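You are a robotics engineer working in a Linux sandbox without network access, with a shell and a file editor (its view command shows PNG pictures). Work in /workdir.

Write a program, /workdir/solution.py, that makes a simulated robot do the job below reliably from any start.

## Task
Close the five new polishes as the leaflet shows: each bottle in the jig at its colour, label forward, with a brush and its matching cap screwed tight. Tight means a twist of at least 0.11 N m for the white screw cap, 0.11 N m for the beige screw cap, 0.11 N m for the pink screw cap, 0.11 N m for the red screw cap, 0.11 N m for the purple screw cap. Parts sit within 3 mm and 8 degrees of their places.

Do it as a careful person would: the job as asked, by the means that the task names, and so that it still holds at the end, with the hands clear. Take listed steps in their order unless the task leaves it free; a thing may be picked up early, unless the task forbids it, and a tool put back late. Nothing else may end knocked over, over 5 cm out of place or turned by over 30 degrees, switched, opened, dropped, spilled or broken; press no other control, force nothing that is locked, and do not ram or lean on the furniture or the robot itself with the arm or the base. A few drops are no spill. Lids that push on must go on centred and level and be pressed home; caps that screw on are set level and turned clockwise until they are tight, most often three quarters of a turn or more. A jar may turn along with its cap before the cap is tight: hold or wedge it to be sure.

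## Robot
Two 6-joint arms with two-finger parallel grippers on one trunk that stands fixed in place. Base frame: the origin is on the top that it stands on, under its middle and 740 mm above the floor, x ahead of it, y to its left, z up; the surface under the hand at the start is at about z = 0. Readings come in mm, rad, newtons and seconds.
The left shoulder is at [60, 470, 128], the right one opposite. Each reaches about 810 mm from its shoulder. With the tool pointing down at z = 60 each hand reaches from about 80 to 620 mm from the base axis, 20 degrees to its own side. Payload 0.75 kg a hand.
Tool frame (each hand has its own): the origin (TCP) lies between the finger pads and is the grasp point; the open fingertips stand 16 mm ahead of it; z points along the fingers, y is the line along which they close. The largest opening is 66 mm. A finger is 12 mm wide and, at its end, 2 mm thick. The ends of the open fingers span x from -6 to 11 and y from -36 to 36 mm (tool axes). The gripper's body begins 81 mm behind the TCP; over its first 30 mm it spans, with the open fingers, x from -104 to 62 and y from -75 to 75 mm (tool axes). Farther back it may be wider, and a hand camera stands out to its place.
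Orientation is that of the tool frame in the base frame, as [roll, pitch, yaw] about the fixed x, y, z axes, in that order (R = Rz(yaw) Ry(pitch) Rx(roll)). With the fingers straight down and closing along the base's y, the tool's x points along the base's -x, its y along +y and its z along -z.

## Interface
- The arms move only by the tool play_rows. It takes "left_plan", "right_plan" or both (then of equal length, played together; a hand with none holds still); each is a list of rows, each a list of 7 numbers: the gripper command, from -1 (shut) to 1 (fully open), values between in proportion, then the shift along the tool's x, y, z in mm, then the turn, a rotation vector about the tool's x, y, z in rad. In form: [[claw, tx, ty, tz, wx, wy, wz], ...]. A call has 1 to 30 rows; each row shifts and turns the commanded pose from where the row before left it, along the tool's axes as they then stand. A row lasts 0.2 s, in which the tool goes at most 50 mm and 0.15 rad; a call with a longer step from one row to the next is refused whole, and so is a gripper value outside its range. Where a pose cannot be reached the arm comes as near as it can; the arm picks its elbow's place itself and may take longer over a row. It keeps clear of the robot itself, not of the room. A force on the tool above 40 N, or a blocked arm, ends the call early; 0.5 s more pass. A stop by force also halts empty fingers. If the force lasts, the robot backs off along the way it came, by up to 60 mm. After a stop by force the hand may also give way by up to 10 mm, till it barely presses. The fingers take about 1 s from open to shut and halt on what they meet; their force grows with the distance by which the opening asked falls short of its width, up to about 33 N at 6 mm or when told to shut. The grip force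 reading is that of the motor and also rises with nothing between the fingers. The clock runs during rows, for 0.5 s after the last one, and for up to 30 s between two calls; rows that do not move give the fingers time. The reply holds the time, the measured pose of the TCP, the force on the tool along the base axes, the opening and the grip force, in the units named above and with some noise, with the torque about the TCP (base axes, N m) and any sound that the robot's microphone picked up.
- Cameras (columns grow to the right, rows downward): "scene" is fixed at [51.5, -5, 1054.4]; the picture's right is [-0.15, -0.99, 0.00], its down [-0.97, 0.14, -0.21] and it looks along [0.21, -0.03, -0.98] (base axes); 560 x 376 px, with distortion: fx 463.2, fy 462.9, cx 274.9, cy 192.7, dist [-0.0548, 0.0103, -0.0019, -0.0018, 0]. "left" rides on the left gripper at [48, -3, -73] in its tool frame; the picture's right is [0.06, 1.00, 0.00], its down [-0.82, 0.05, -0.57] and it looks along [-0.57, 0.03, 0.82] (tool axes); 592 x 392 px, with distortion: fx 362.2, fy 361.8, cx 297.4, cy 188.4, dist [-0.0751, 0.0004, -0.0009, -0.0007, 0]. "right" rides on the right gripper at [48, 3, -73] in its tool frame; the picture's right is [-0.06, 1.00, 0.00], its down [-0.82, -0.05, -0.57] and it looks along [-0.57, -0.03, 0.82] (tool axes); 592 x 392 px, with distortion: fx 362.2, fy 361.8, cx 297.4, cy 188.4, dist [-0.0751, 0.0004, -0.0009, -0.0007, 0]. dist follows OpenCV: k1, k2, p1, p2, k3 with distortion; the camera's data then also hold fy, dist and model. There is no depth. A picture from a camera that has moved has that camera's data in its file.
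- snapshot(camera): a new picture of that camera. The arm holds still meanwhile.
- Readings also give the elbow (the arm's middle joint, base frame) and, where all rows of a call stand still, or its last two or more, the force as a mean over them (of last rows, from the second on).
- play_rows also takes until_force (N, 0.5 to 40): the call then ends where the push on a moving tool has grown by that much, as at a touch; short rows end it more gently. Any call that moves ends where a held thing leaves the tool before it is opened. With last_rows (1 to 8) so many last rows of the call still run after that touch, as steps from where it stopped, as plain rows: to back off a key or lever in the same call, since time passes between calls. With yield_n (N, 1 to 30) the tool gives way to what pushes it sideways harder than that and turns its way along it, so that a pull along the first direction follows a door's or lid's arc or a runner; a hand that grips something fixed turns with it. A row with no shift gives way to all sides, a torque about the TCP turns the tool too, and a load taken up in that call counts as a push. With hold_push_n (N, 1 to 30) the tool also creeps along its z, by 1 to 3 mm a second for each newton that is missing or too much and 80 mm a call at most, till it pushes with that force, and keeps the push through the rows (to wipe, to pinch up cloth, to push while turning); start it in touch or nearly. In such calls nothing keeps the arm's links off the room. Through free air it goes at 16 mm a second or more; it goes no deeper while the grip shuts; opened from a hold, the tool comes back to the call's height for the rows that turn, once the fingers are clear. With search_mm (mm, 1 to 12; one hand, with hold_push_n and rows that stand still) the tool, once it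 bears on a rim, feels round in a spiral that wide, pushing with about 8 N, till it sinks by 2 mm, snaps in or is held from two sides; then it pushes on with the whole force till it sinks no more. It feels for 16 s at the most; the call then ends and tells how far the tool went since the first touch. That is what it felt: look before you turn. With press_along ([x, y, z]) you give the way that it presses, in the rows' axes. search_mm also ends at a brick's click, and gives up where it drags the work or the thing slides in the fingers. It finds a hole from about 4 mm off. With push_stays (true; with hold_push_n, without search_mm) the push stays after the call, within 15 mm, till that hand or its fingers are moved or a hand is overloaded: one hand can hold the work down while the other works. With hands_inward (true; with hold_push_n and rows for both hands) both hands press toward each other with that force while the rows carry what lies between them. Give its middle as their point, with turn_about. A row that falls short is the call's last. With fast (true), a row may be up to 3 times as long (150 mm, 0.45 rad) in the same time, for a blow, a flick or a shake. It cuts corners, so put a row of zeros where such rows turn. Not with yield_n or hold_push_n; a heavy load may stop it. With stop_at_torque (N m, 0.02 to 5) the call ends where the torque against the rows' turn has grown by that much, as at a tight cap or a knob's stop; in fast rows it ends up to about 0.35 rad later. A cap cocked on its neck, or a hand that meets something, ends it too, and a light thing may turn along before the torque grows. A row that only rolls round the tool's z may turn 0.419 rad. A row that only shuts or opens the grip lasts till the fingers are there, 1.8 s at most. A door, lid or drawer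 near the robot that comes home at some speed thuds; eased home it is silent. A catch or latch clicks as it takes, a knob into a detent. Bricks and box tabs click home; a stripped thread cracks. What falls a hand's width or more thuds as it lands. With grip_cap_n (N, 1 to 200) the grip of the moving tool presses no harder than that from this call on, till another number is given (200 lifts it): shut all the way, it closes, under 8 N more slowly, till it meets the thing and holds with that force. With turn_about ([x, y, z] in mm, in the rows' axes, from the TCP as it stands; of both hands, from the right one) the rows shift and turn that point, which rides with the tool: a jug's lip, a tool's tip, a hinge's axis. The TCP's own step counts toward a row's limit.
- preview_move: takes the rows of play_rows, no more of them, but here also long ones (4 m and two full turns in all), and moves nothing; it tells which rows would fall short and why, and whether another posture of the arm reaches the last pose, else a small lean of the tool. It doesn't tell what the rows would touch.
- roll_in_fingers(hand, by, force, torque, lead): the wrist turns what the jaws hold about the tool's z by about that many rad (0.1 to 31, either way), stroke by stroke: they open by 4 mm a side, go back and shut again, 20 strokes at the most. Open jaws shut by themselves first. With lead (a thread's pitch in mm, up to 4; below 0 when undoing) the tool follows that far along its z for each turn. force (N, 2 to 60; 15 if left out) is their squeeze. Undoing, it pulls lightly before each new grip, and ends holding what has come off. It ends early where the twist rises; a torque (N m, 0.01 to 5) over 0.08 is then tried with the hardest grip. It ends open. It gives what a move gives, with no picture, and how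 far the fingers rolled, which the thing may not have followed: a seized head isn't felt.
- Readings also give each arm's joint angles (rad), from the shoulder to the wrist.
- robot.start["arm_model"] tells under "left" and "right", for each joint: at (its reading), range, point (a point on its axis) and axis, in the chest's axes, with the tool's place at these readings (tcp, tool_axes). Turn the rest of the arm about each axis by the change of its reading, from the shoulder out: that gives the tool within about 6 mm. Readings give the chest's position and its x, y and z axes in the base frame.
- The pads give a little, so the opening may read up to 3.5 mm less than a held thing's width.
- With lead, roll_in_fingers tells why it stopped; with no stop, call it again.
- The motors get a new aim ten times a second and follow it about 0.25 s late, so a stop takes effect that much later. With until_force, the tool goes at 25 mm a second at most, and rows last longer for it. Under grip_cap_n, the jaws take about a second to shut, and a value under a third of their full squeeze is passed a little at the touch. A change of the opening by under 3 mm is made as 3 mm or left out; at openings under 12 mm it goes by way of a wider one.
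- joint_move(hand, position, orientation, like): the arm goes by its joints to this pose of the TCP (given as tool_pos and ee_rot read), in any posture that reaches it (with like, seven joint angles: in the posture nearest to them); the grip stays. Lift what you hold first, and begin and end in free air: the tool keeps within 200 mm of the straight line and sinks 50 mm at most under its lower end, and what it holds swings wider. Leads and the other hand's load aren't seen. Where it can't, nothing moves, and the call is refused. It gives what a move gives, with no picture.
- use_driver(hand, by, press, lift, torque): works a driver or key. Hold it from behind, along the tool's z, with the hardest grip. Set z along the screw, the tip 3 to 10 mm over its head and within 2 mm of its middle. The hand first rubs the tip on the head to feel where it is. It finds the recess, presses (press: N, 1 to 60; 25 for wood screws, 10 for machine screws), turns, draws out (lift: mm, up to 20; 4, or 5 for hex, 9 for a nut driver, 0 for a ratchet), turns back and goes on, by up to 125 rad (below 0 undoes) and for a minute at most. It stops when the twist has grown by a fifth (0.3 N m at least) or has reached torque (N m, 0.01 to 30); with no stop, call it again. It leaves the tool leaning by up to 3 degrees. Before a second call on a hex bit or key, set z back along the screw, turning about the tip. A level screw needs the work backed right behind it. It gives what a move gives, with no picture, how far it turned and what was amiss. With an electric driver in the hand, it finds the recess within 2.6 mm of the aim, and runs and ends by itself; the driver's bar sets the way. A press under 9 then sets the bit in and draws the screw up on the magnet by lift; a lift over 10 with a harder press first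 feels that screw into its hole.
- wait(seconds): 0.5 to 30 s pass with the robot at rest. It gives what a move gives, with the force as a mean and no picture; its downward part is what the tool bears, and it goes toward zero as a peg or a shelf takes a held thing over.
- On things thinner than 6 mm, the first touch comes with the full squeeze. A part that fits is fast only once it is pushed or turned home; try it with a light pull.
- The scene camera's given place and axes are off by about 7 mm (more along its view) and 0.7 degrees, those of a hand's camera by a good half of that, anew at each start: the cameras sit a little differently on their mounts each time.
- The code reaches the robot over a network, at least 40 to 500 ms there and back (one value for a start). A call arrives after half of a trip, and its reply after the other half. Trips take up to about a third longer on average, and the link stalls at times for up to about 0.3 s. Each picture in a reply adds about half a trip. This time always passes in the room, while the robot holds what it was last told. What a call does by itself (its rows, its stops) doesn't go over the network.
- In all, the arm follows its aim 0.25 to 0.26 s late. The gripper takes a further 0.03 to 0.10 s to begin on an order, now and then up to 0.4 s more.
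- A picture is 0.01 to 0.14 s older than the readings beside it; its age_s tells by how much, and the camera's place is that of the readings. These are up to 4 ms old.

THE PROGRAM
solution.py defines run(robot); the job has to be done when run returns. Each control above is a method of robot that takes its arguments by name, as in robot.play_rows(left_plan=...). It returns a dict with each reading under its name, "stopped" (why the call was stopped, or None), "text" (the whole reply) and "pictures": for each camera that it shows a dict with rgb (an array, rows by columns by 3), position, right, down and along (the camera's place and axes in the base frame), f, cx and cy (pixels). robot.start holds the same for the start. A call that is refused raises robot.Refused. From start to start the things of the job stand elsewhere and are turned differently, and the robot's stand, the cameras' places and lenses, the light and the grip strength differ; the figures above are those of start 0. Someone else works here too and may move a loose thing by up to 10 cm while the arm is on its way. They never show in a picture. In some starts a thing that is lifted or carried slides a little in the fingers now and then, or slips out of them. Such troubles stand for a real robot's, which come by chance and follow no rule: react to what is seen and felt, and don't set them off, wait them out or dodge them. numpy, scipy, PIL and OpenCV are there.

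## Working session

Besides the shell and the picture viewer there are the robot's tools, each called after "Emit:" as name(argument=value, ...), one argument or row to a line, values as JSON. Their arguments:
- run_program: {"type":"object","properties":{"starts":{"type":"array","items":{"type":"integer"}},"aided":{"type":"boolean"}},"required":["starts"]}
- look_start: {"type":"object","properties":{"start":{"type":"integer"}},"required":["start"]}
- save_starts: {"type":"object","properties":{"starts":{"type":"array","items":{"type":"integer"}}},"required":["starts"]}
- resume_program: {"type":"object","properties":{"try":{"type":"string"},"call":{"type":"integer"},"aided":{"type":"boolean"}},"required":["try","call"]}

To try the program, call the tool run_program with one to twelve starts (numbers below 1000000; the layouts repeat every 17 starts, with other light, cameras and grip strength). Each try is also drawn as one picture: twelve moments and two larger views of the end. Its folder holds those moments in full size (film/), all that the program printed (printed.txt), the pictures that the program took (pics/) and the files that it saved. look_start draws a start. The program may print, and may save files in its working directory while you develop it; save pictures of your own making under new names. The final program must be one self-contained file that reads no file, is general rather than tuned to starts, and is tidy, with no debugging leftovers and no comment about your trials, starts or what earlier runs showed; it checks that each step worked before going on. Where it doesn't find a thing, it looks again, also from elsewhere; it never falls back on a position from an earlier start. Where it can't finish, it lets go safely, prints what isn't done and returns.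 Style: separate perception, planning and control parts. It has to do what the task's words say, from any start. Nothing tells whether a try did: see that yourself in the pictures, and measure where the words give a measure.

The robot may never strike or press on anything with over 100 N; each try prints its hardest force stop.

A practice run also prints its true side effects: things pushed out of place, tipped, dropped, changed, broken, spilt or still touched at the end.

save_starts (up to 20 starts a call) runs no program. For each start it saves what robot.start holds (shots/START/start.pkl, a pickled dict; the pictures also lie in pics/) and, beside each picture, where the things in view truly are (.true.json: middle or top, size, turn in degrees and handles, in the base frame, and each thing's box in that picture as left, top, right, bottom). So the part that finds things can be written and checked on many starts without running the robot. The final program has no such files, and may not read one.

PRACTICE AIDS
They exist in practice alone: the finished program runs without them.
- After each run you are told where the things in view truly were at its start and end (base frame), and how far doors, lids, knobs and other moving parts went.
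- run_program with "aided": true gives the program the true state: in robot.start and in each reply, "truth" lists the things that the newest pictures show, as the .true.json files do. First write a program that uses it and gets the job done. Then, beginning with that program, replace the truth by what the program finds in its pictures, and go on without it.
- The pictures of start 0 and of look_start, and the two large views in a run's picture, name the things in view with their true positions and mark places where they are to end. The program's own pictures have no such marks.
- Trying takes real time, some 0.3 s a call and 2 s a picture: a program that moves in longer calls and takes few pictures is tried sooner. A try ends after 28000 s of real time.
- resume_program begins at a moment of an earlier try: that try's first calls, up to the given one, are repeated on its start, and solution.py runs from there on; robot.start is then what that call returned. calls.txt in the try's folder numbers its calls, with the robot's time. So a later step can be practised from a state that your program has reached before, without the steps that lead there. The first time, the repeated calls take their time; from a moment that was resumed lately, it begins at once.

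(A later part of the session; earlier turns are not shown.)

Emit:
run_program(
  starts=[512,513,514,515,516,529,530,531,532,533,536,543],
)

```text
start 512: the program ran to its end; ended at 1701 s after 911 calls; force stops 0; side effects: none; picture: runs/041_start512/film.png
truly, at the start (base frame, mm): capping jig middle [250.0, 50.0, 12.0], turned -90.0 degrees; square white bottle middle [232.0, 323.0, 34.0], turned -92.0 degrees; polish brush middle [303.0, -144.0, 38.0], turned -90.0 degrees; square beige bottle middle [302.0, 259.0, 34.0], turned -92.0 degrees; polish brush middle [303.0, -181.0, 38.0], turned -90.0 degrees; square pink bottle middle [238.0, 367.0, 34.0], turned 98.0 degrees; polish brush middle [303.0, -218.0, 38.0], turned -90.0 degrees; square red bottle middle [304.0, 321.0, 34.0], turned -92.0 degrees; polish brush middle [303.0, -255.0, 38.0], turned -90.0 degrees; square purple bottle middle [230.0, 262.0, 34.0], turned -92.0 degrees; polish brush middle [303.0, -292.0, 38.0], turned -90.0 degrees; white screw cap middle [195.0, -240.0, 19.0], turned -80.0 degrees; beige screw cap middle [124.0, -99.0, 11.0], turned 166.0 degrees; pink screw cap middle [195.0, -386.0, 11.0], turned -122.0 degrees; red screw cap middle [180.0, -173.0, 19.0], turned -135.0 degrees; purple screw cap middle [272.0, -224.0, 19.0], turned -86.0 degrees
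truly, at the end (base frame, mm): capping jig middle [250.0, 50.0, 12.0], turned -90.0 degrees; square white bottle middle [256.0, 158.0, 36.0], turned -92.0 degrees; square beige bottle middle [256.0, 104.0, 36.0], turned -92.0 degrees; square pink bottle middle [256.0, 50.0, 36.0], turned -92.0 degrees; square red bottle middle [256.0, -4.0, 36.0], turned -92.0 degrees; square purple bottle middle [256.0, -58.0, 36.0], turned -92.0 degrees; white screw cap middle [256.0, 158.0, 65.0], turned -154.0 degrees; beige screw cap middle [256.0, 104.0, 65.0], turned 175.0 degrees; pink screw cap middle [256.0, 50.0, 65.0], turned 175.0 degrees; red screw cap middle [256.0, -4.0, 65.0], turned -81.0 degrees; purple screw cap middle [256.0, -58.0, 65.0], turned 136.0 degrees; bottle board middle [268.0, 322.0, 4.0], turned -92.0 degrees; cap board middle [259.0, -219.0, 27.0], turned -90.0 degrees; swatch display leaflet middle [359.0, -840.0, 153.0], turned -90.0 degrees
white polish: closed
beige polish: closed
pink polish: closed
red polish: closed
purple polish: closed

start 513: the program ran to its end; ended at 1520 s after 875 calls; force stops 0; side effects: none; picture: runs/041_start513/film.png
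truly, at the start (base frame, mm): capping jig middle [250.0, 50.0, 12.0], turned -90.0 degrees; square white bottle middle [227.0, 316.0, 34.0], turned -91.0 degrees; polish brush middle [303.0, -144.0, 38.0], turned -90.0 degrees; square beige bottle middle [293.0, 265.0, 34.0], turned -101.0 degrees; polish brush middle [303.0, -181.0, 38.0], turned -90.0 degrees; polish brush middle [303.0, -218.0, 38.0], turned -90.0 degrees; square red bottle middle [299.0, 315.0, 34.0], turned -91.0 degrees; polish brush middle [303.0, -255.0, 38.0], turned -90.0 degrees; square purple bottle middle [226.0, 254.0, 34.0], turned -91.0 degrees; polish brush middle [303.0, -292.0, 38.0], turned -90.0 degrees; white screw cap middle [191.0, -243.0, 19.0], turned 75.0 degrees; beige screw cap middle [233.0, -127.0, 19.0], turned 147.0 degrees; pink screw cap middle [202.0, -389.0, 11.0], turned -124.0 degrees; red screw cap middle [86.0, -78.0, 11.0], turned -39.0 degrees; purple screw cap middle [220.0, -200.0, 19.0], turned -121.0 degrees; polish batch leaflet middle [488.0, 101.0, 133.0], turned -95.0 degrees
truly, at the end (base frame, mm): capping jig middle [250.0, 50.0, 12.0], turned -90.0 degrees; square white bottle middle [256.0, 158.0, 36.0], turned -93.0 degrees; polish brush middle [256.0, -58.0, 45.0], turned 136.0 degrees; square beige bottle middle [256.0, 104.0, 36.0], turned -92.0 degrees; square pink bottle middle [256.0, 50.0, 36.0], turned -91.0 degrees; square red bottle middle [256.0, -4.0, 36.0], turned -91.0 degrees; square purple bottle middle [256.0, -58.0, 36.0], turned -92.0 degrees; white screw cap middle [256.0, 158.0, 65.0], turned -113.0 degrees; beige screw cap middle [256.0, 104.0, 65.0], turned 172.0 degrees; pink screw cap middle [256.0, 50.0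, 65.0], turned 167.0 degrees; red screw cap middle [256.0, -4.0, 65.0], turned 154.0 degrees; purple screw cap middle [256.0, -58.0, 65.0], turned 173.0 degrees; bottle board middle [263.0, 316.0, 4.0], turned -91.0 degrees; cap board middle [258.0, -220.0, 27.0], turned -90.0 degrees; polish batch leaflet middle [488.0, 101.0, 133.0], turned -95.0 degrees; swatch display leaflet middle [359.0, -840.0, 153.0], turned -90.0 degrees
setback: something was moved near the beige cap
white polish: closed
beige polish: closed
pink polish: closed
red polish: closed
purple polish: closed

start 514: the program ran to its end; ended at 1464 s after 887 calls; force stops 0; side effects: none; picture: runs/041_start514/film.png
truly, at the start (base frame, mm): capping jig middle [217.0, 18.0, 12.0], turned 9.0 degrees; square white bottle middle [227.0, 304.0, 34.0], turned 82.0 degrees; polish brush middle [303.0, -144.0, 38.0], turned -90.0 degrees; square beige bottle middle [306.0, 281.0, 34.0], turned -60.0 degrees; polish brush middle [303.0, -181.0, 38.0], turned -90.0 degrees; square pink bottle middle [268.0, 367.0, 34.0], turned -83.0 degrees; polish brush middle [303.0, -218.0, 38.0], turned -90.0 degrees; square red bottle middle [289.0, 326.0, 34.0], turned -86.0 degrees; polish brush middle [303.0, -255.0, 38.0], turned -90.0 degrees; square purple bottle middle [222.0, 258.0, 34.0], turned -86.0 degrees; polish brush middle [303.0, -292.0, 38.0], turned -90.0 degrees; white screw cap middle [37.0, -104.0, 11.0], turned 177.0 degrees; beige screw cap middle [216.0, -133.0, 19.0], turned -53.0 degrees; pink screw cap middle [180.0, -305.0, 19.0], turned 49.0 degrees; red screw cap middle [73.0, -130.0, 11.0], turned 176.0 degrees; purple screw cap middle [240.0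, -218.0, 24.0], turned -90.0 degrees
truly, at the end (base frame, mm): capping jig middle [217.0, 18.0, 12.0], turned 9.0 degrees; square white bottle middle [109.0, 7.0, 36.0], turned 7.0 degrees; square beige bottle middle [163.0, 15.0, 36.0], turned 7.0 degrees; square pink bottle middle [216.0, 24.0, 36.0], turned 7.0 degrees; square red bottle middle [269.0, 33.0, 36.0], turned 7.0 degrees; square purple bottle middle [323.0, 41.0, 36.0], turned 7.0 degrees; white screw cap middle [109.0, 7.0, 65.0], turned -56.0 degrees; beige screw cap middle [163.0, 15.0, 65.0], turned -178.0 degrees; pink screw cap middle [216.0, 24.0, 65.0], turned 172.0 degrees; red screw cap middle [269.0, 33.0, 65.0], turned 43.0 degrees; purple screw cap middle [323.0, 41.0, 65.0], turned 18.0 degrees; bottle board middle [253.0, 323.0, 4.0], turned -86.0 degrees; cap board middle [257.0, -220.0, 27.0], turned -90.0 degrees
white polish: closed
beige polish: closed
pink polish: closed
red polish: closed
purple polish: closed

start 515: the program ran to its end; ended at 1554 s after 843 calls; force stops 0; side effects: none; picture: runs/041_start515/film.png
truly, at the start (base frame, mm): capping jig middle [300.0, 100.0, 12.0], turned -90.0 degrees; square white bottle middle [272.0, 367.0, 34.0], turned -127.0 degrees; polish brush middle [353.0, -94.0, 38.0], turned -90.0 degrees; square beige bottle middle [357.0, 323.0, 34.0], turned 8.0 degrees; polish brush middle [353.0, -131.0, 38.0], turned -90.0 degrees; polish brush middle [353.0, -168.0, 38.0], turned -90.0 degrees; square red bottle middle [357.0, 372.0, 34.0], turned -93.0 degrees; polish brush middle [353.0, -205.0, 38.0], turned -90.0 degrees; square purple bottle middle [282.0, 314.0, 34.0], turned -93.0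 degrees; polish brush middle [353.0, -242.0, 38.0], turned -90.0 degrees; white screw cap middle [178.0, -321.0, 11.0], turned 63.0 degrees; beige screw cap middle [277.0, -99.0, 19.0], turned -46.0 degrees; pink screw cap middle [266.0, -250.0, 19.0], turned -149.0 degrees; red screw cap middle [87.0, -27.0, 11.0], turned -109.0 degrees; purple screw cap middle [266.0, -172.0, 19.0], turned 49.0 degrees; cap board middle [310.0, -168.0, 27.0], turned -90.0 degrees
truly, at the end (base frame, mm): capping jig middle [300.0, 100.0, 12.0], turned -90.0 degrees; square white bottle middle [306.0, 208.0, 36.0], turned -92.0 degrees; square beige bottle middle [306.0, 154.0, 36.0], turned -92.0 degrees; square pink bottle middle [306.0, 100.0, 36.0], turned -92.0 degrees; polish brush middle [306.0, -8.0, 45.0], turned 14.0 degrees; square red bottle middle [306.0, 46.0, 36.0], turned -92.0 degrees; square purple bottle middle [306.0, -8.0, 36.0], turned -92.0 degrees; white screw cap middle [306.0, 208.0, 65.0], turned -125.0 degrees; beige screw cap middle [306.0, 154.0, 65.0], turned -156.0 degrees; pink screw cap middle [306.0, 100.0, 65.0], turned -170.0 degrees; red screw cap middle [306.0, 46.0, 65.0], turned -169.0 degrees; purple screw cap middle [306.0, -8.0, 65.0], turned 132.0 degrees; bottle board middle [321.0, 374.0, 4.0], turned -93.0 degrees; cap board middle [309.0, -169.0, 27.0], turned -90.0 degrees; swatch display leaflet middle [409.0, -790.0, 153.0], turned -90.0 degrees
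white polish: closed
beige polish: closed
pink polish: closed
red polish: closed
purple polish: closed

start 516: the program ran to its end; ended at 1690 s after 929 calls; force stops 0; side effects: none; picture: runs/041_start516/film.png
truly, at the start (base frame, mm): capping jig middle [300.0, 100.0, 12.0], turned -90.0 degrees; square white bottle middle [262.0, 368.0, 34.0], turned -89.0 degrees; polish brush middle [353.0, -94.0, 38.0], turned -90.0 degrees; square beige bottle middle [316.0, 324.0, 34.0], turned 88.0 degrees; polish brush middle [353.0, -131.0, 38.0], turned -90.0 degrees; square pink bottle middle [278.0, 415.0, 34.0], turned -10.0 degrees; polish brush middle [353.0, -168.0, 38.0], turned -90.0 degrees; square red bottle middle [334.0, 368.0, 34.0], turned -89.0 degrees; polish brush middle [353.0, -205.0, 38.0], turned -90.0 degrees; square purple bottle middle [263.0, 306.0, 34.0], turned -89.0 degrees; polish brush middle [353.0, -242.0, 38.0], turned -90.0 degrees; white screw cap middle [278.0, -319.0, 11.0], turned -40.0 degrees; beige screw cap middle [102.0, 1.0, 11.0], turned 133.0 degrees; pink screw cap middle [129.0, -242.0, 11.0], turned 114.0 degrees; red screw cap middle [236.0, -127.0, 19.0], turned 134.0 degrees; purple screw cap middle [265.0, -193.0, 19.0], turned 20.0 degrees
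truly, at the end (base frame, mm): capping jig middle [300.0, 100.0, 12.0], turned -90.0 degrees; square white bottle middle [306.0, 208.0, 36.0], turned -92.0 degrees; square beige bottle middle [306.0, 154.0, 36.0], turned -92.0 degrees; square pink bottle middle [306.0, 100.0, 36.0], turned -92.0 degrees; polish brush middle [306.0, -8.0, 45.0], turned 27.0 degrees; square red bottle middle [306.0, 46.0, 36.0], turned -92.0 degrees; square purple bottle middle [306.0, -8.0, 36.0], turned -92.0 degrees; white screw cap middle [306.0, 208.0, 65.0], turned 35.0 degrees; beige screw cap middle [306.0, 154.0, 65.0], turned 89.0 degrees; pink screw cap middle [306.0, 100.0, 65.0], turned -73.0 degrees; red screw cap middle [306.0, 46.0, 65.0], turned -113.0 degrees; purple screw cap middle [306.0, -8.0, 65.0], turned 145.0 degrees; bottle board middle [298.0, 368.0, 4.0], turned -89.0 degrees; cap board middle [310.0, -168.0, 27.0], turned -90.0 degrees; swatch display leaflet middle [409.0, -790.0, 153.0], turned -90.0 degrees
white polish: closed
beige polish: closed
pink polish: closed
red polish: closed
purple polish: closed

start 529: the program ran to its end; ended at 1574 s after 909 calls; force stops 0; side effects: none; picture: runs/041_start529/film.png
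truly, at the start (base frame, mm): capping jig middle [250.0, 50.0, 12.0], turned -90.0 degrees; square white bottle middle [232.0, 323.0, 34.0], turned -92.0 degrees; polish brush middle [303.0, -144.0, 38.0], turned -90.0 degrees; square beige bottle middle [302.0, 258.0, 34.0], turned -92.0 degrees; polish brush middle [303.0, -181.0, 38.0], turned -90.0 degrees; square pink bottle middle [238.0, 367.0, 34.0], turned 98.0 degrees; polish brush middle [303.0, -218.0, 38.0], turned -90.0 degrees; square red bottle middle [304.0, 320.0, 34.0], turned -92.0 degrees; polish brush middle [303.0, -255.0, 38.0], turned -90.0 degrees; square purple bottle middle [230.0, 261.0, 34.0], turned -92.0 degrees; polish brush middle [303.0, -292.0, 38.0], turned -90.0 degrees; white screw cap middle [195.0, -240.0, 19.0], turned -80.0 degrees; beige screw cap middle [124.0, -100.0, 11.0], turned 166.0 degrees; pink screw cap middle [194.0, -386.0, 11.0], turned -122.0 degrees; red screw cap middle [180.0, -173.0, 19.0], turned -135.0 degrees; purple screw cap middle [272.0, -224.0, 19.0], turned -86.0 degrees
truly, at the end (base frame, mm): capping jig middle [250.0, 50.0, 12.0], turned -90.0 degrees; square white bottle middle [256.0, 158.0, 36.0], turned -92.0 degrees; square beige bottle middle [256.0, 104.0, 36.0], turned -92.0 degrees; square pink bottle middle [256.0, 50.0, 36.0], turned -92.0 degrees; square red bottle middle [256.0, -4.0, 36.0], turned -91.0 degrees; square purple bottle middle [256.0, -58.0, 36.0], turned -92.0 degrees; white screw cap middle [256.0, 158.0, 65.0], turned -153.0 degrees; beige screw cap middle [256.0, 104.0, 65.0], turned 168.0 degrees; pink screw cap middle [256.0, 50.0, 65.0], turned 179.0 degrees; red screw cap middle [256.0, -4.0, 65.0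], turned -81.0 degrees; purple screw cap middle [256.0, -58.0, 65.0], turned 112.0 degrees; bottle board middle [268.0, 322.0, 4.0], turned -92.0 degrees; cap board middle [259.0, -219.0, 27.0], turned -90.0 degrees
white polish: closed
beige polish: closed
pink polish: closed
red polish: closed
purple polish: closed

start 530: the program ran to its end; ended at 1629 s after 876 calls; force stops 0; side effects: none; picture: runs/041_start530/film.png
truly, at the start (base frame, mm): capping jig middle [250.0, 50.0, 12.0], turned -90.0 degrees; square white bottle middle [227.0, 316.0, 34.0], turned -91.0 degrees; polish brush middle [303.0, -144.0, 38.0], turned -90.0 degrees; square beige bottle middle [293.0, 265.0, 34.0], turned -101.0 degrees; polish brush middle [303.0, -181.0, 38.0], turned -90.0 degrees; square pink bottle middle [228.0, 378.0, 34.0], turned -91.0 degrees; polish brush middle [303.0, -218.0, 38.0], turned -90.0 degrees; square red bottle middle [299.0, 315.0, 34.0], turned -91.0 degrees; polish brush middle [303.0, -255.0, 38.0], turned -90.0 degrees; square purple bottle middle [226.0, 254.0, 34.0], turned -91.0 degrees; polish brush middle [303.0, -292.0, 38.0], turned -90.0 degrees; white screw cap middle [191.0, -243.0, 19.0], turned 75.0 degrees; beige screw cap middle [233.0, -127.0, 19.0], turned 147.0 degrees; pink screw cap middle [202.0, -389.0, 11.0], turned -124.0 degrees; red screw cap middle [86.0, -78.0, 11.0], turned -39.0 degrees; purple screw cap middle [220.0, -200.0, 19.0], turned -121.0 degrees
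truly, at the end (base frame, mm): capping jig middle [250.0, 50.0, 12.0], turned -90.0 degrees; square white bottle middle [256.0, 158.0, 36.0], turned -92.0 degrees; square beige bottle middle [256.0, 104.0, 36.0], turned -92.0 degrees; polish brush middle [256.0, -58.0, 45.0], turned 59.0 degrees; square pink bottle middle [256.0, 50.0, 36.0], turned -92.0 degrees; square red bottle middle [256.0, -4.0, 36.0], turned -92.0 degrees; square purple bottle middle [256.0, -58.0, 36.0], turned -92.0 degrees; white screw cap middle [256.0, 158.0, 65.0], turned -80.0 degrees; beige screw cap middle [256.0, 104.0, 65.0], turned 131.0 degrees; pink screw cap middle [256.0, 50.0, 65.0], turned 175.0 degrees; red screw cap middle [256.0, -4.0, 65.0], turned 157.0 degrees; purple screw cap middle [256.0, -58.0, 65.0], turned 142.0 degrees; bottle board middle [263.0, 316.0, 4.0], turned -91.0 degrees; cap board middle [258.0, -220.0, 27.0], turned -90.0 degrees; polish batch leaflet middle [488.0, 101.0, 133.0], turned -95.0 degrees; swatch display leaflet middle [359.0, -840.0, 153.0], turned -90.0 degrees
white polish: closed
beige polish: closed
pink polish: closed
red polish: closed
purple polish: closed

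start 531: the program ran to its end; ended at 1721 s after 927 calls; force stops 0; side effects: none; picture: runs/041_start531/film.png
truly, at the start (base frame, mm): capping jig middle [217.0, 18.0, 12.0], turned 9.0 degrees; square white bottle middle [227.0, 304.0, 34.0], turned 82.0 degrees; polish brush middle [303.0, -144.0, 38.0], turned -90.0 degrees; square beige bottle middle [306.0, 281.0, 34.0], turned -60.0 degrees; polish brush middle [303.0, -181.0, 38.0], turned -90.0 degrees; square pink bottle middle [268.0, 367.0, 34.0], turned -83.0 degrees; polish brush middle [303.0, -218.0, 38.0], turned -90.0 degrees; square red bottle middle [289.0, 326.0, 34.0], turned -86.0 degrees; polish brush middle [303.0, -255.0, 38.0], turned -90.0 degrees; square purple bottle middle [222.0, 258.0, 34.0], turned -86.0 degrees; polish brush middle [303.0, -292.0, 38.0], turned -90.0 degrees; white screw cap middle [37.0, -104.0, 11.0], turned 177.0 degrees; beige screw cap middle [216.0, -133.0, 19.0], turned -53.0 degrees; pink screw cap middle [180.0, -305.0, 19.0], turned 49.0 degrees; red screw cap middle [73.0, -130.0, 11.0], turned 176.0 degrees; purple screw cap middle [240.0, -218.0, 24.0], turned -90.0 degrees
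truly, at the end (base frame, mm): capping jig middle [217.0, 19.0, 12.0], turned 10.0 degrees; square white bottle middle [109.0, 7.0, 36.0], turned 7.0 degrees; square beige bottle middle [163.0, 16.0, 36.0], turned 7.0 degrees; square pink bottle middle [216.0, 25.0, 36.0], turned 7.0 degrees; square red bottle middle [269.0, 34.0, 36.0], turned 8.0 degrees; square purple bottle middle [323.0, 43.0, 36.0], turned 8.0 degrees; white screw cap middle [109.0, 7.0, 65.0], turned -57.0 degrees; beige screw cap middle [163.0, 16.0, 65.0], turned -174.0 degrees; pink screw cap middle [216.0, 25.0, 65.0], turned -161.0 degrees; red screw cap middle [269.0, 34.0, 65.0], turned 106.0 degrees; purple screw cap middle [323.0, 43.0, 65.0], turned 19.0 degrees; bottle board middle [253.0, 323.0, 4.0], turned -86.0 degrees; cap board middle [258.0, -220.0, 27.0], turned -90.0 degrees
setback: the red bottle does not go in
white polish: closed
beige polish: closed
pink polish: closed
red polish: closed
purple polish: closed

start 532: the program ran to its end; ended at 1683 s after 878 calls; force stops 0; side effects: none; picture: runs/041_start532/film.png
truly, at the start (base frame, mm): capping jig middle [300.0, 100.0, 12.0], turned -90.0 degrees; square white bottle middle [272.0, 367.0, 34.0], turned -127.0 degrees; polish brush middle [353.0, -94.0, 38.0], turned -90.0 degrees; square beige bottle middle [357.0, 323.0, 34.0], turned 8.0 degrees; polish brush middle [353.0, -131.0, 38.0], turned -90.0 degrees; square pink bottle middle [305.0, 431.0, 34.0], turned 148.0 degrees; polish brush middle [353.0, -168.0, 38.0], turned -90.0 degrees; square red bottle middle [357.0, 372.0, 34.0], turned -93.0 degrees; polish brush middle [353.0, -205.0, 38.0], turned -90.0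 degrees; square purple bottle middle [282.0, 314.0, 34.0], turned -93.0 degrees; polish brush middle [353.0, -242.0, 38.0], turned -90.0 degrees; white screw cap middle [178.0, -321.0, 11.0], turned 63.0 degrees; beige screw cap middle [277.0, -99.0, 19.0], turned -46.0 degrees; pink screw cap middle [266.0, -250.0, 19.0], turned -149.0 degrees; red screw cap middle [87.0, -27.0, 11.0], turned -109.0 degrees; purple screw cap middle [266.0, -172.0, 19.0], turned 49.0 degrees
truly, at the end (base frame, mm): capping jig middle [300.0, 100.0, 12.0], turned -90.0 degrees; square white bottle middle [306.0, 208.0, 36.0], turned -92.0 degrees; square beige bottle middle [306.0, 154.0, 36.0], turned -92.0 degrees; square pink bottle middle [306.0, 100.0, 36.0], turned -92.0 degrees; polish brush middle [306.0, -8.0, 45.0], turned -156.0 degrees; square red bottle middle [306.0, 46.0, 36.0], turned -92.0 degrees; square purple bottle middle [306.0, -8.0, 36.0], turned -92.0 degrees; white screw cap middle [306.0, 208.0, 65.0], turned -126.0 degrees; beige screw cap middle [306.0, 154.0, 65.0], turned -99.0 degrees; pink screw cap middle [306.0, 100.0, 65.0], turned -169.0 degrees; red screw cap middle [306.0, 46.0, 65.0], turned -171.0 degrees; purple screw cap middle [306.0, -8.0, 65.0], turned 157.0 degrees; bottle board middle [321.0, 374.0, 4.0], turned -93.0 degrees; cap board middle [309.0, -168.0, 27.0], turned -90.0 degrees; swatch display leaflet middle [409.0, -790.0, 153.0], turned -90.0 degrees
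setback: something was moved near the beige cap
white polish: closed
beige polish: closed
pink polish: closed
red polish: closed
purple polish: closed

start 533: the program ran to its end; ended at 1866 s after 949 calls; force stops 0; side effects: none; picture: runs/041_start533/film.png
truly, at the start (base frame, mm): capping jig middle [300.0, 100.0, 12.0], turned -90.0 degrees; square white bottle middle [262.0, 368.0, 34.0], turned -89.0 degrees; polish brush middle [353.0, -94.0, 38.0], turned -90.0 degrees; square beige bottle middle [316.0, 324.0, 34.0], turned 88.0 degrees; polish brush middle [353.0, -131.0, 38.0], turned -90.0 degrees; square pink bottle middle [278.0, 415.0, 34.0], turned -10.0 degrees; polish brush middle [353.0, -168.0, 38.0], turned -90.0 degrees; square red bottle middle [334.0, 368.0, 34.0], turned -89.0 degrees; polish brush middle [353.0, -205.0, 38.0], turned -90.0 degrees; square purple bottle middle [263.0, 306.0, 34.0], turned -89.0 degrees; polish brush middle [353.0, -242.0, 38.0], turned -90.0 degrees; white screw cap middle [278.0, -319.0, 11.0], turned -40.0 degrees; beige screw cap middle [102.0, 1.0, 11.0], turned 133.0 degrees; pink screw cap middle [129.0, -242.0, 11.0], turned 114.0 degrees; red screw cap middle [236.0, -127.0, 19.0], turned 134.0 degrees; cap board middle [310.0, -168.0, 27.0], turned -90.0 degrees
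truly, at the end (base frame, mm): capping jig middle [300.0, 100.0, 12.0], turned -90.0 degrees; square white bottle middle [306.0, 208.0, 36.0], turned -92.0 degrees; square beige bottle middle [306.0, 154.0, 36.0], turned -92.0 degrees; square pink bottle middle [306.0, 100.0, 36.0], turned -92.0 degrees; polish brush middle [306.0, -8.0, 45.0], turned 134.0 degrees; square red bottle middle [306.0, 46.0, 36.0], turned -92.0 degrees; square purple bottle middle [306.0, -8.0, 36.0], turned -92.0 degrees; white screw cap middle [306.0, 208.0, 65.0], turned 41.0 degrees; beige screw cap middle [306.0, 154.0, 65.0], turned 61.0 degrees; pink screw cap middle [306.0, 100.0, 65.0], turned -69.0 degrees; red screw cap middle [306.0, 46.0, 65.0], turned -79.0 degrees; purple screw cap middle [306.0, -8.0, 65.0], turned 146.0 degrees; bottle board middle [298.0, 368.0, 4.0], turned -89.0 degrees; cap board middle [310.0, -168.0, 27.0], turned -90.0 degrees; swatch display leaflet middle [409.0, -790.0, 153.0], turned -90.0 degrees
white polish: closed
beige polish: closed
pink polish: closed
red polish: closed
purple polish: closed

start 536: the program ran to its end; ended at 1780 s after 918 calls; force stops 0; side effects: none; picture: runs/041_start536/film.png
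truly, at the start (base frame, mm): capping jig middle [324.0, -8.0, 12.0], turned 116.0 degrees; square white bottle middle [274.0, 268.0, 34.0], turned -90.0 degrees; polish brush middle [353.0, -194.0, 38.0], turned -90.0 degrees; square beige bottle middle [346.0, 206.0, 34.0], turned -90.0 degrees; polish brush middle [353.0, -231.0, 38.0], turned -90.0 degrees; square pink bottle middle [274.0, 330.0, 34.0], turned -90.0 degrees; polish brush middle [353.0, -268.0, 38.0], turned -90.0 degrees; square red bottle middle [343.0, 286.0, 34.0], turned -141.0 degrees; polish brush middle [353.0, -305.0, 38.0], turned -90.0 degrees; square purple bottle middle [274.0, 206.0, 34.0], turned -90.0 degrees; polish brush middle [353.0, -342.0, 38.0], turned -90.0 degrees; beige screw cap middle [130.0, -178.0, 11.0], turned -83.0 degrees; pink screw cap middle [314.0, -422.0, 11.0], turned 93.0 degrees; red screw cap middle [211.0, -246.0, 15.0], turned 148.0 degrees; purple screw cap middle [267.0, -287.0, 19.0], turned 15.0 degrees; polish batch leaflet middle [545.0, 1.0, 133.0], turned -88.0 degrees
truly, at the end (base frame, mm): capping jig middle [324.0, -8.0, 12.0], turned 115.0 degrees; square white bottle middle [365.0, -108.0, 36.0], turned 113.0 degrees; square beige bottle middle [342.0, -60.0, 36.0], turned 113.0 degrees; square pink bottle middle [319.0, -11.0, 36.0], turned 114.0 degrees; square red bottle middle [296.0, 38.0, 36.0], turned 113.0 degrees; square purple bottle middle [272.0, 87.0, 36.0], turned 113.0 degrees; white screw cap middle [365.0, -108.0, 65.0], turned -28.0 degrees; beige screw cap middle [342.0, -60.0, 65.0], turned -106.0 degrees; pink screw cap middle [319.0, -11.0, 65.0], turned 141.0 degrees; red screw cap middle [296.0, 38.0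, 65.0], turned -178.0 degrees; purple screw cap middle [272.0, 87.0, 65.0], turned -23.0 degrees; cap board middle [310.0, -268.0, 27.0], turned -90.0 degrees; bottle board middle [310.0, 268.0, 4.0], turned -90.0 degrees
white polish: closed
beige polish: closed
pink polish: closed
red polish: closed
purple polish: closed

start 543: the program ran to its end; ended at 1740 s after 978 calls; force stops 0; side effects: none; picture: runs/041_start543/film.png
truly, at the start (base frame, mm): capping jig middle [224.0, 70.0, 12.0], turned -70.0 degrees; square white bottle middle [224.0, 318.0, 34.0], turned -90.0 degrees; polish brush middle [303.0, -144.0, 38.0], turned -90.0 degrees; square beige bottle middle [296.0, 256.0, 34.0], turned -90.0 degrees; polish brush middle [303.0, -181.0, 38.0], turned -90.0 degrees; square pink bottle middle [224.0, 380.0, 34.0], turned -90.0 degrees; polish brush middle [303.0, -218.0, 38.0], turned -90.0 degrees; square red bottle middle [296.0, 318.0, 34.0], turned -90.0 degrees; polish brush middle [303.0, -255.0, 38.0], turned -90.0 degrees; square purple bottle middle [224.0, 256.0, 34.0], turned -90.0 degrees; polish brush middle [303.0, -292.0, 38.0], turned -90.0 degrees; white screw cap middle [195.0, -272.0, 19.0], turned 134.0 degrees; beige screw cap middle [290.0, -83.0, 11.0], turned -13.0 degrees; pink screw cap middle [135.0, -324.0, 11.0], turned -35.0 degrees; red screw cap middle [99.0, -102.0, 11.0], turned 131.0 degrees; purple screw cap middle [270.0, -220.0, 19.0], turned 109.0 degrees
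truly, at the end (base frame, mm): capping jig middle [224.0, 70.0, 12.0], turned -70.0 degrees; square white bottle middle [193.0, 173.0, 36.0], turned -72.0 degrees; square beige bottle middle [212.0, 123.0, 36.0], turned -72.0 degrees; square pink bottle middle [230.0, 72.0, 36.0], turned -72.0 degrees; square red bottle middle [249.0, 21.0, 36.0], turned -72.0 degrees; polish brush middle [249.0, 21.0, 45.0], turned 168.0 degrees; square purple bottle middle [267.0, -29.0, 36.0], turned -72.0 degrees; polish brush middle [267.0, -29.0, 45.0], turned -174.0 degrees; white screw cap middle [193.0, 173.0, 65.0], turned -135.0 degrees; beige screw cap middle [212.0, 123.0, 65.0], turned 89.0 degrees; pink screw cap middle [230.0, 72.0, 65.0], turned 90.0 degrees; red screw cap middle [249.0, 21.0, 65.0], turned -166.0 degrees; purple screw cap middle [267.0, -29.0, 65.0], turned 149.0 degrees; bottle board middle [260.0, 318.0, 4.0], turned -90.0 degrees; cap board middle [258.0, -220.0, 27.0], turned -90.0 degrees; polish batch leaflet middle [479.0, 80.0, 133.0], turned -90.0 degrees
setback: something was moved near the red cap
white polish: closed
beige polish: closed
pink polish: closed
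red polish: closed
purple polish: closed
```

```bash
cd /workdir; cmp solution.py runs/041_start543/solution.py && cmp solution.py runs/040_start500/solution.py && echo "same file as tried"; grep -n -i "truth\|open(\|pickle\|#D\|say(" solution.py; ls runs/041_start543/film; grep -h setback runs/04[01]_*/printed.txt | sed 's/the [a-z]* \(cap\|bottle\)/the \1/' | sort | uniq -c; python - <<'E'
import glob,cv2,numpy as np
for n,b in enumerate(('040','041')):
    T=[]
    for d in sorted(glob.glob(f'/workdir/runs/{b}_*')):
        f=cv2.imread(d+'/film.png'); im=cv2.resize(f[400:600,960:1280],(560,350),interpolation=cv2.INTER_CUBIC)
        cv2.putText(im,d[-3:],(490,25),0,0.8,(0,255,255),2); T.append(im)
    cv2.imwrite(f'/workdir/dev/ends_{b}.png',np.vstack([np.hstack(T[i:i+3]) for i in range(0,12,3)]))
E
```

```text
same file as tried
00_0s.png
01_57s.png
02_100s.png
03_190s.png
04_267s.png
05_413s.png
06_580s.png
07_836s.png
08_982s.png
09_1218s.png
10_1427s.png
11_1740s.png
      2 setback: something was moved near the bottle
      7 setback: something was moved near the cap
      1 setback: the bottle did not get to its place
      1 setback: the bottle does not go in
      2 setback: the brush cannot be set the way it is held
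      1 setback: the brush had to be put down
      1 setback: the brush has slid so far that the hand has no room to set it
      1 setback: the left arm was stopped: stopped in row 6 (left hand): the held thing left the tool; the commanded pose is now the measured one
```

View /workdir/dev/ends_040.png

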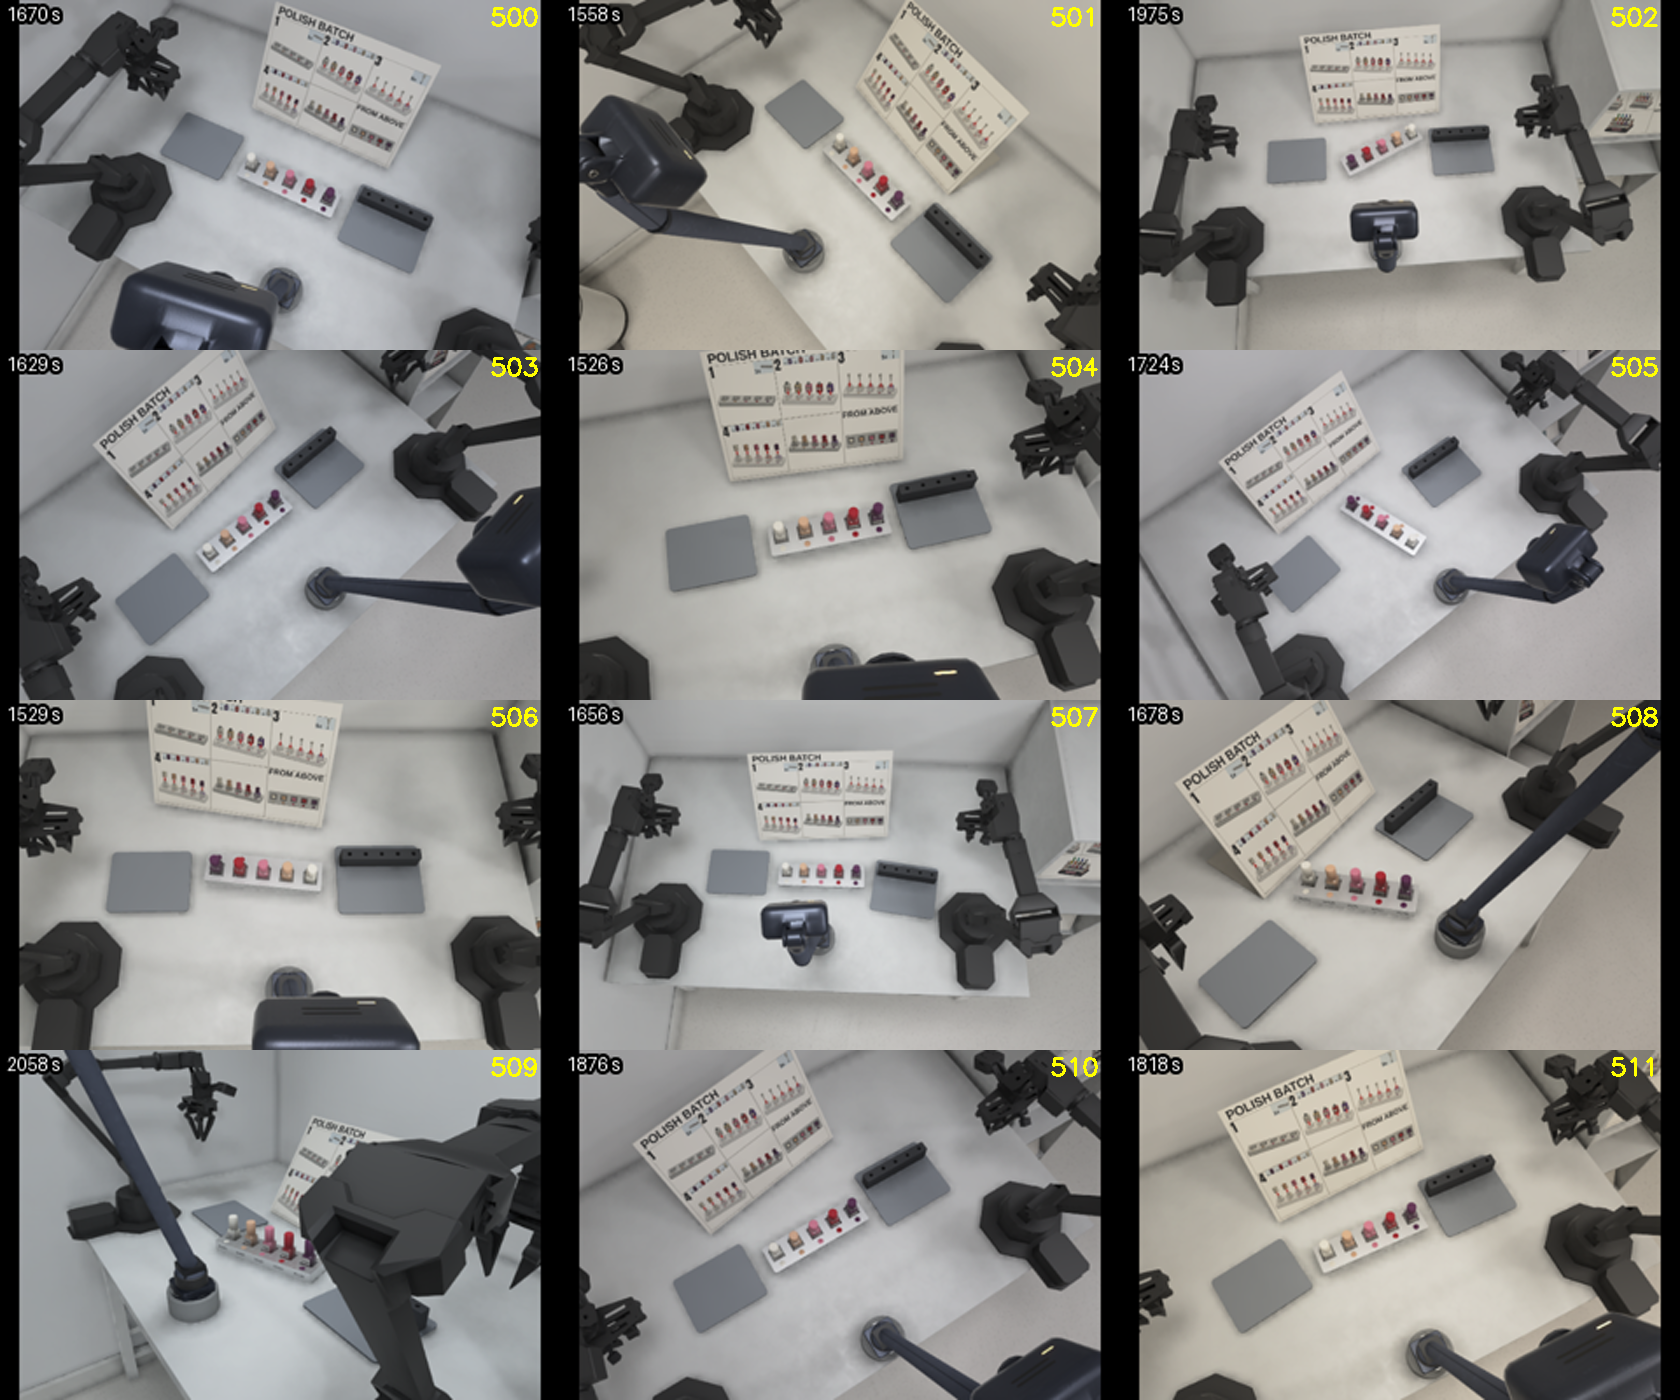

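View /workdir/dev/ends_041.png

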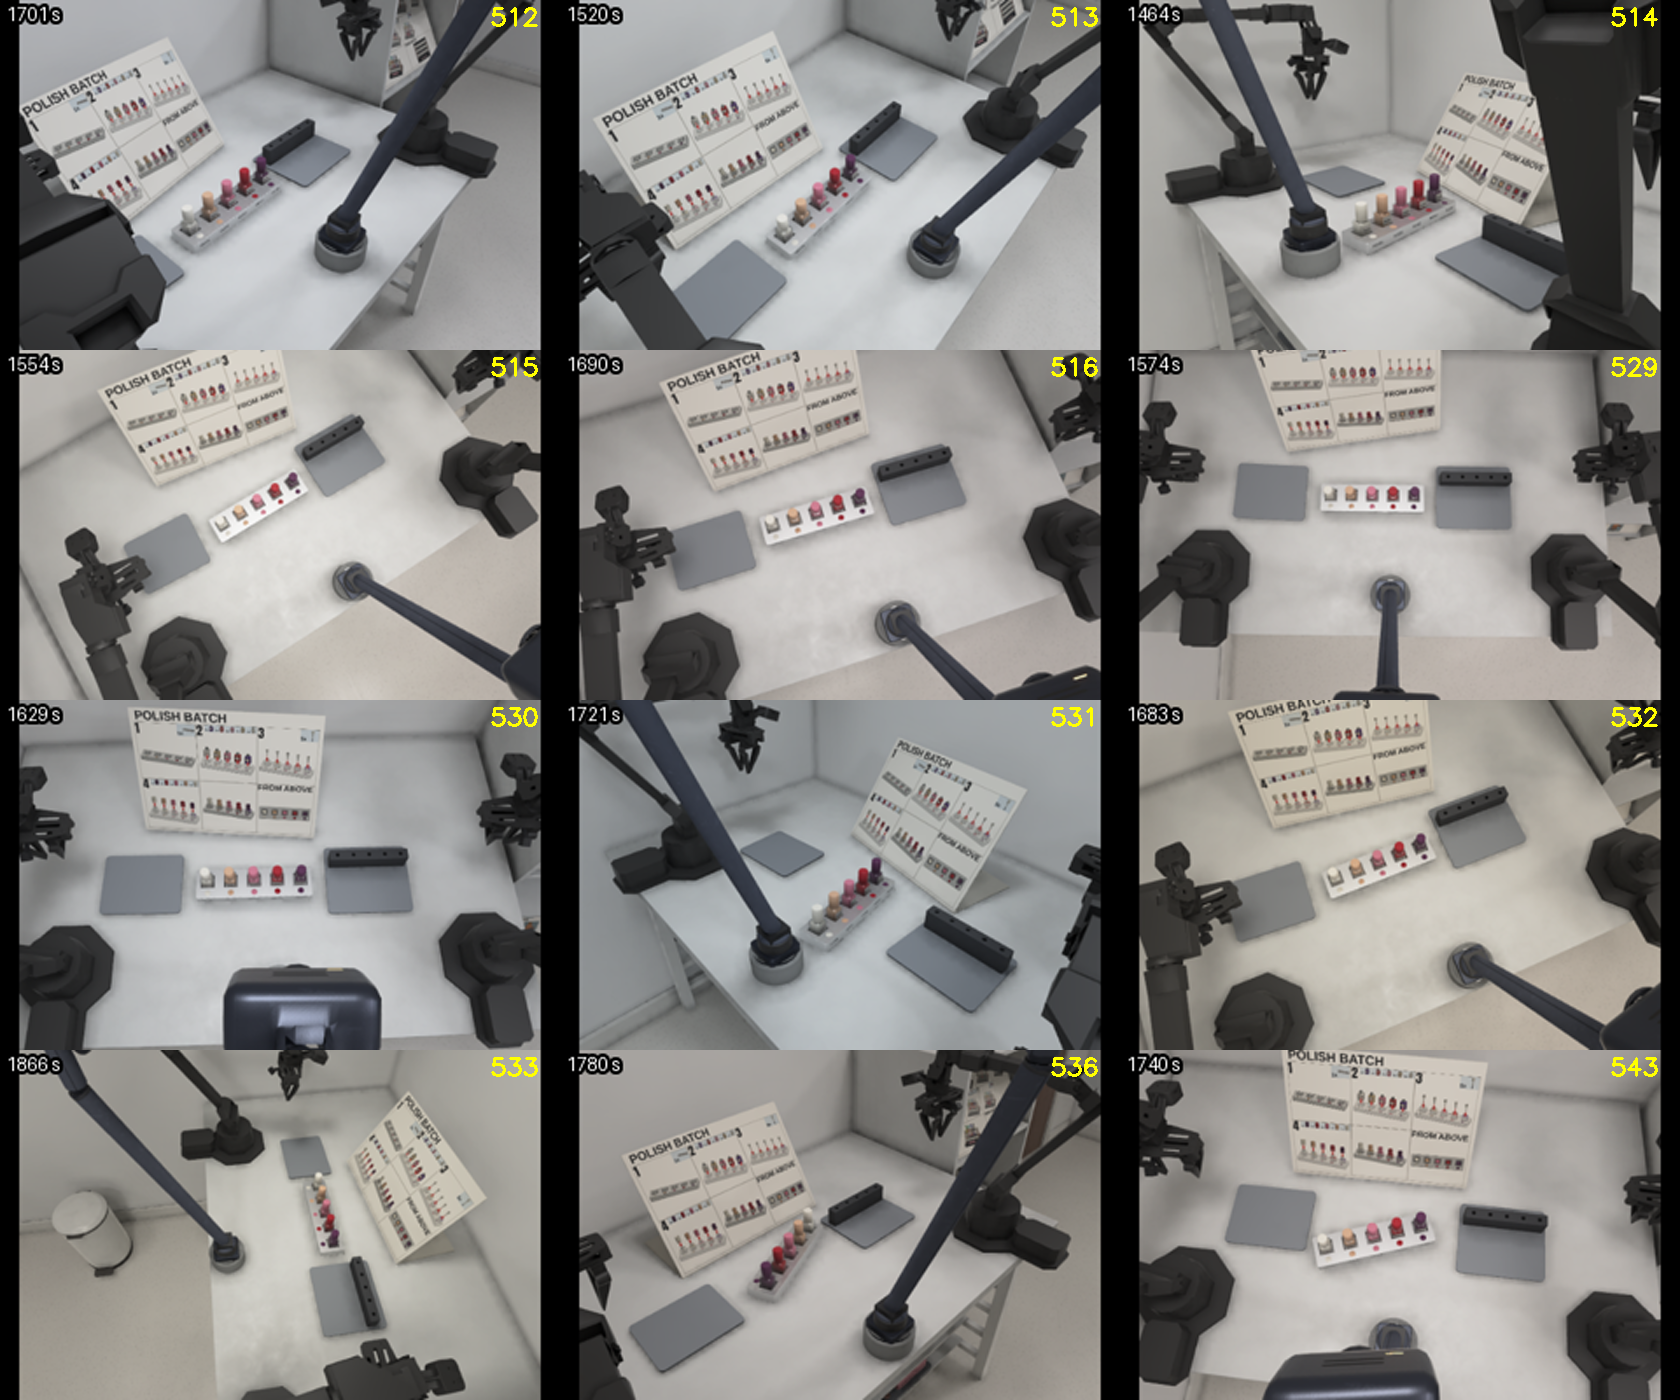

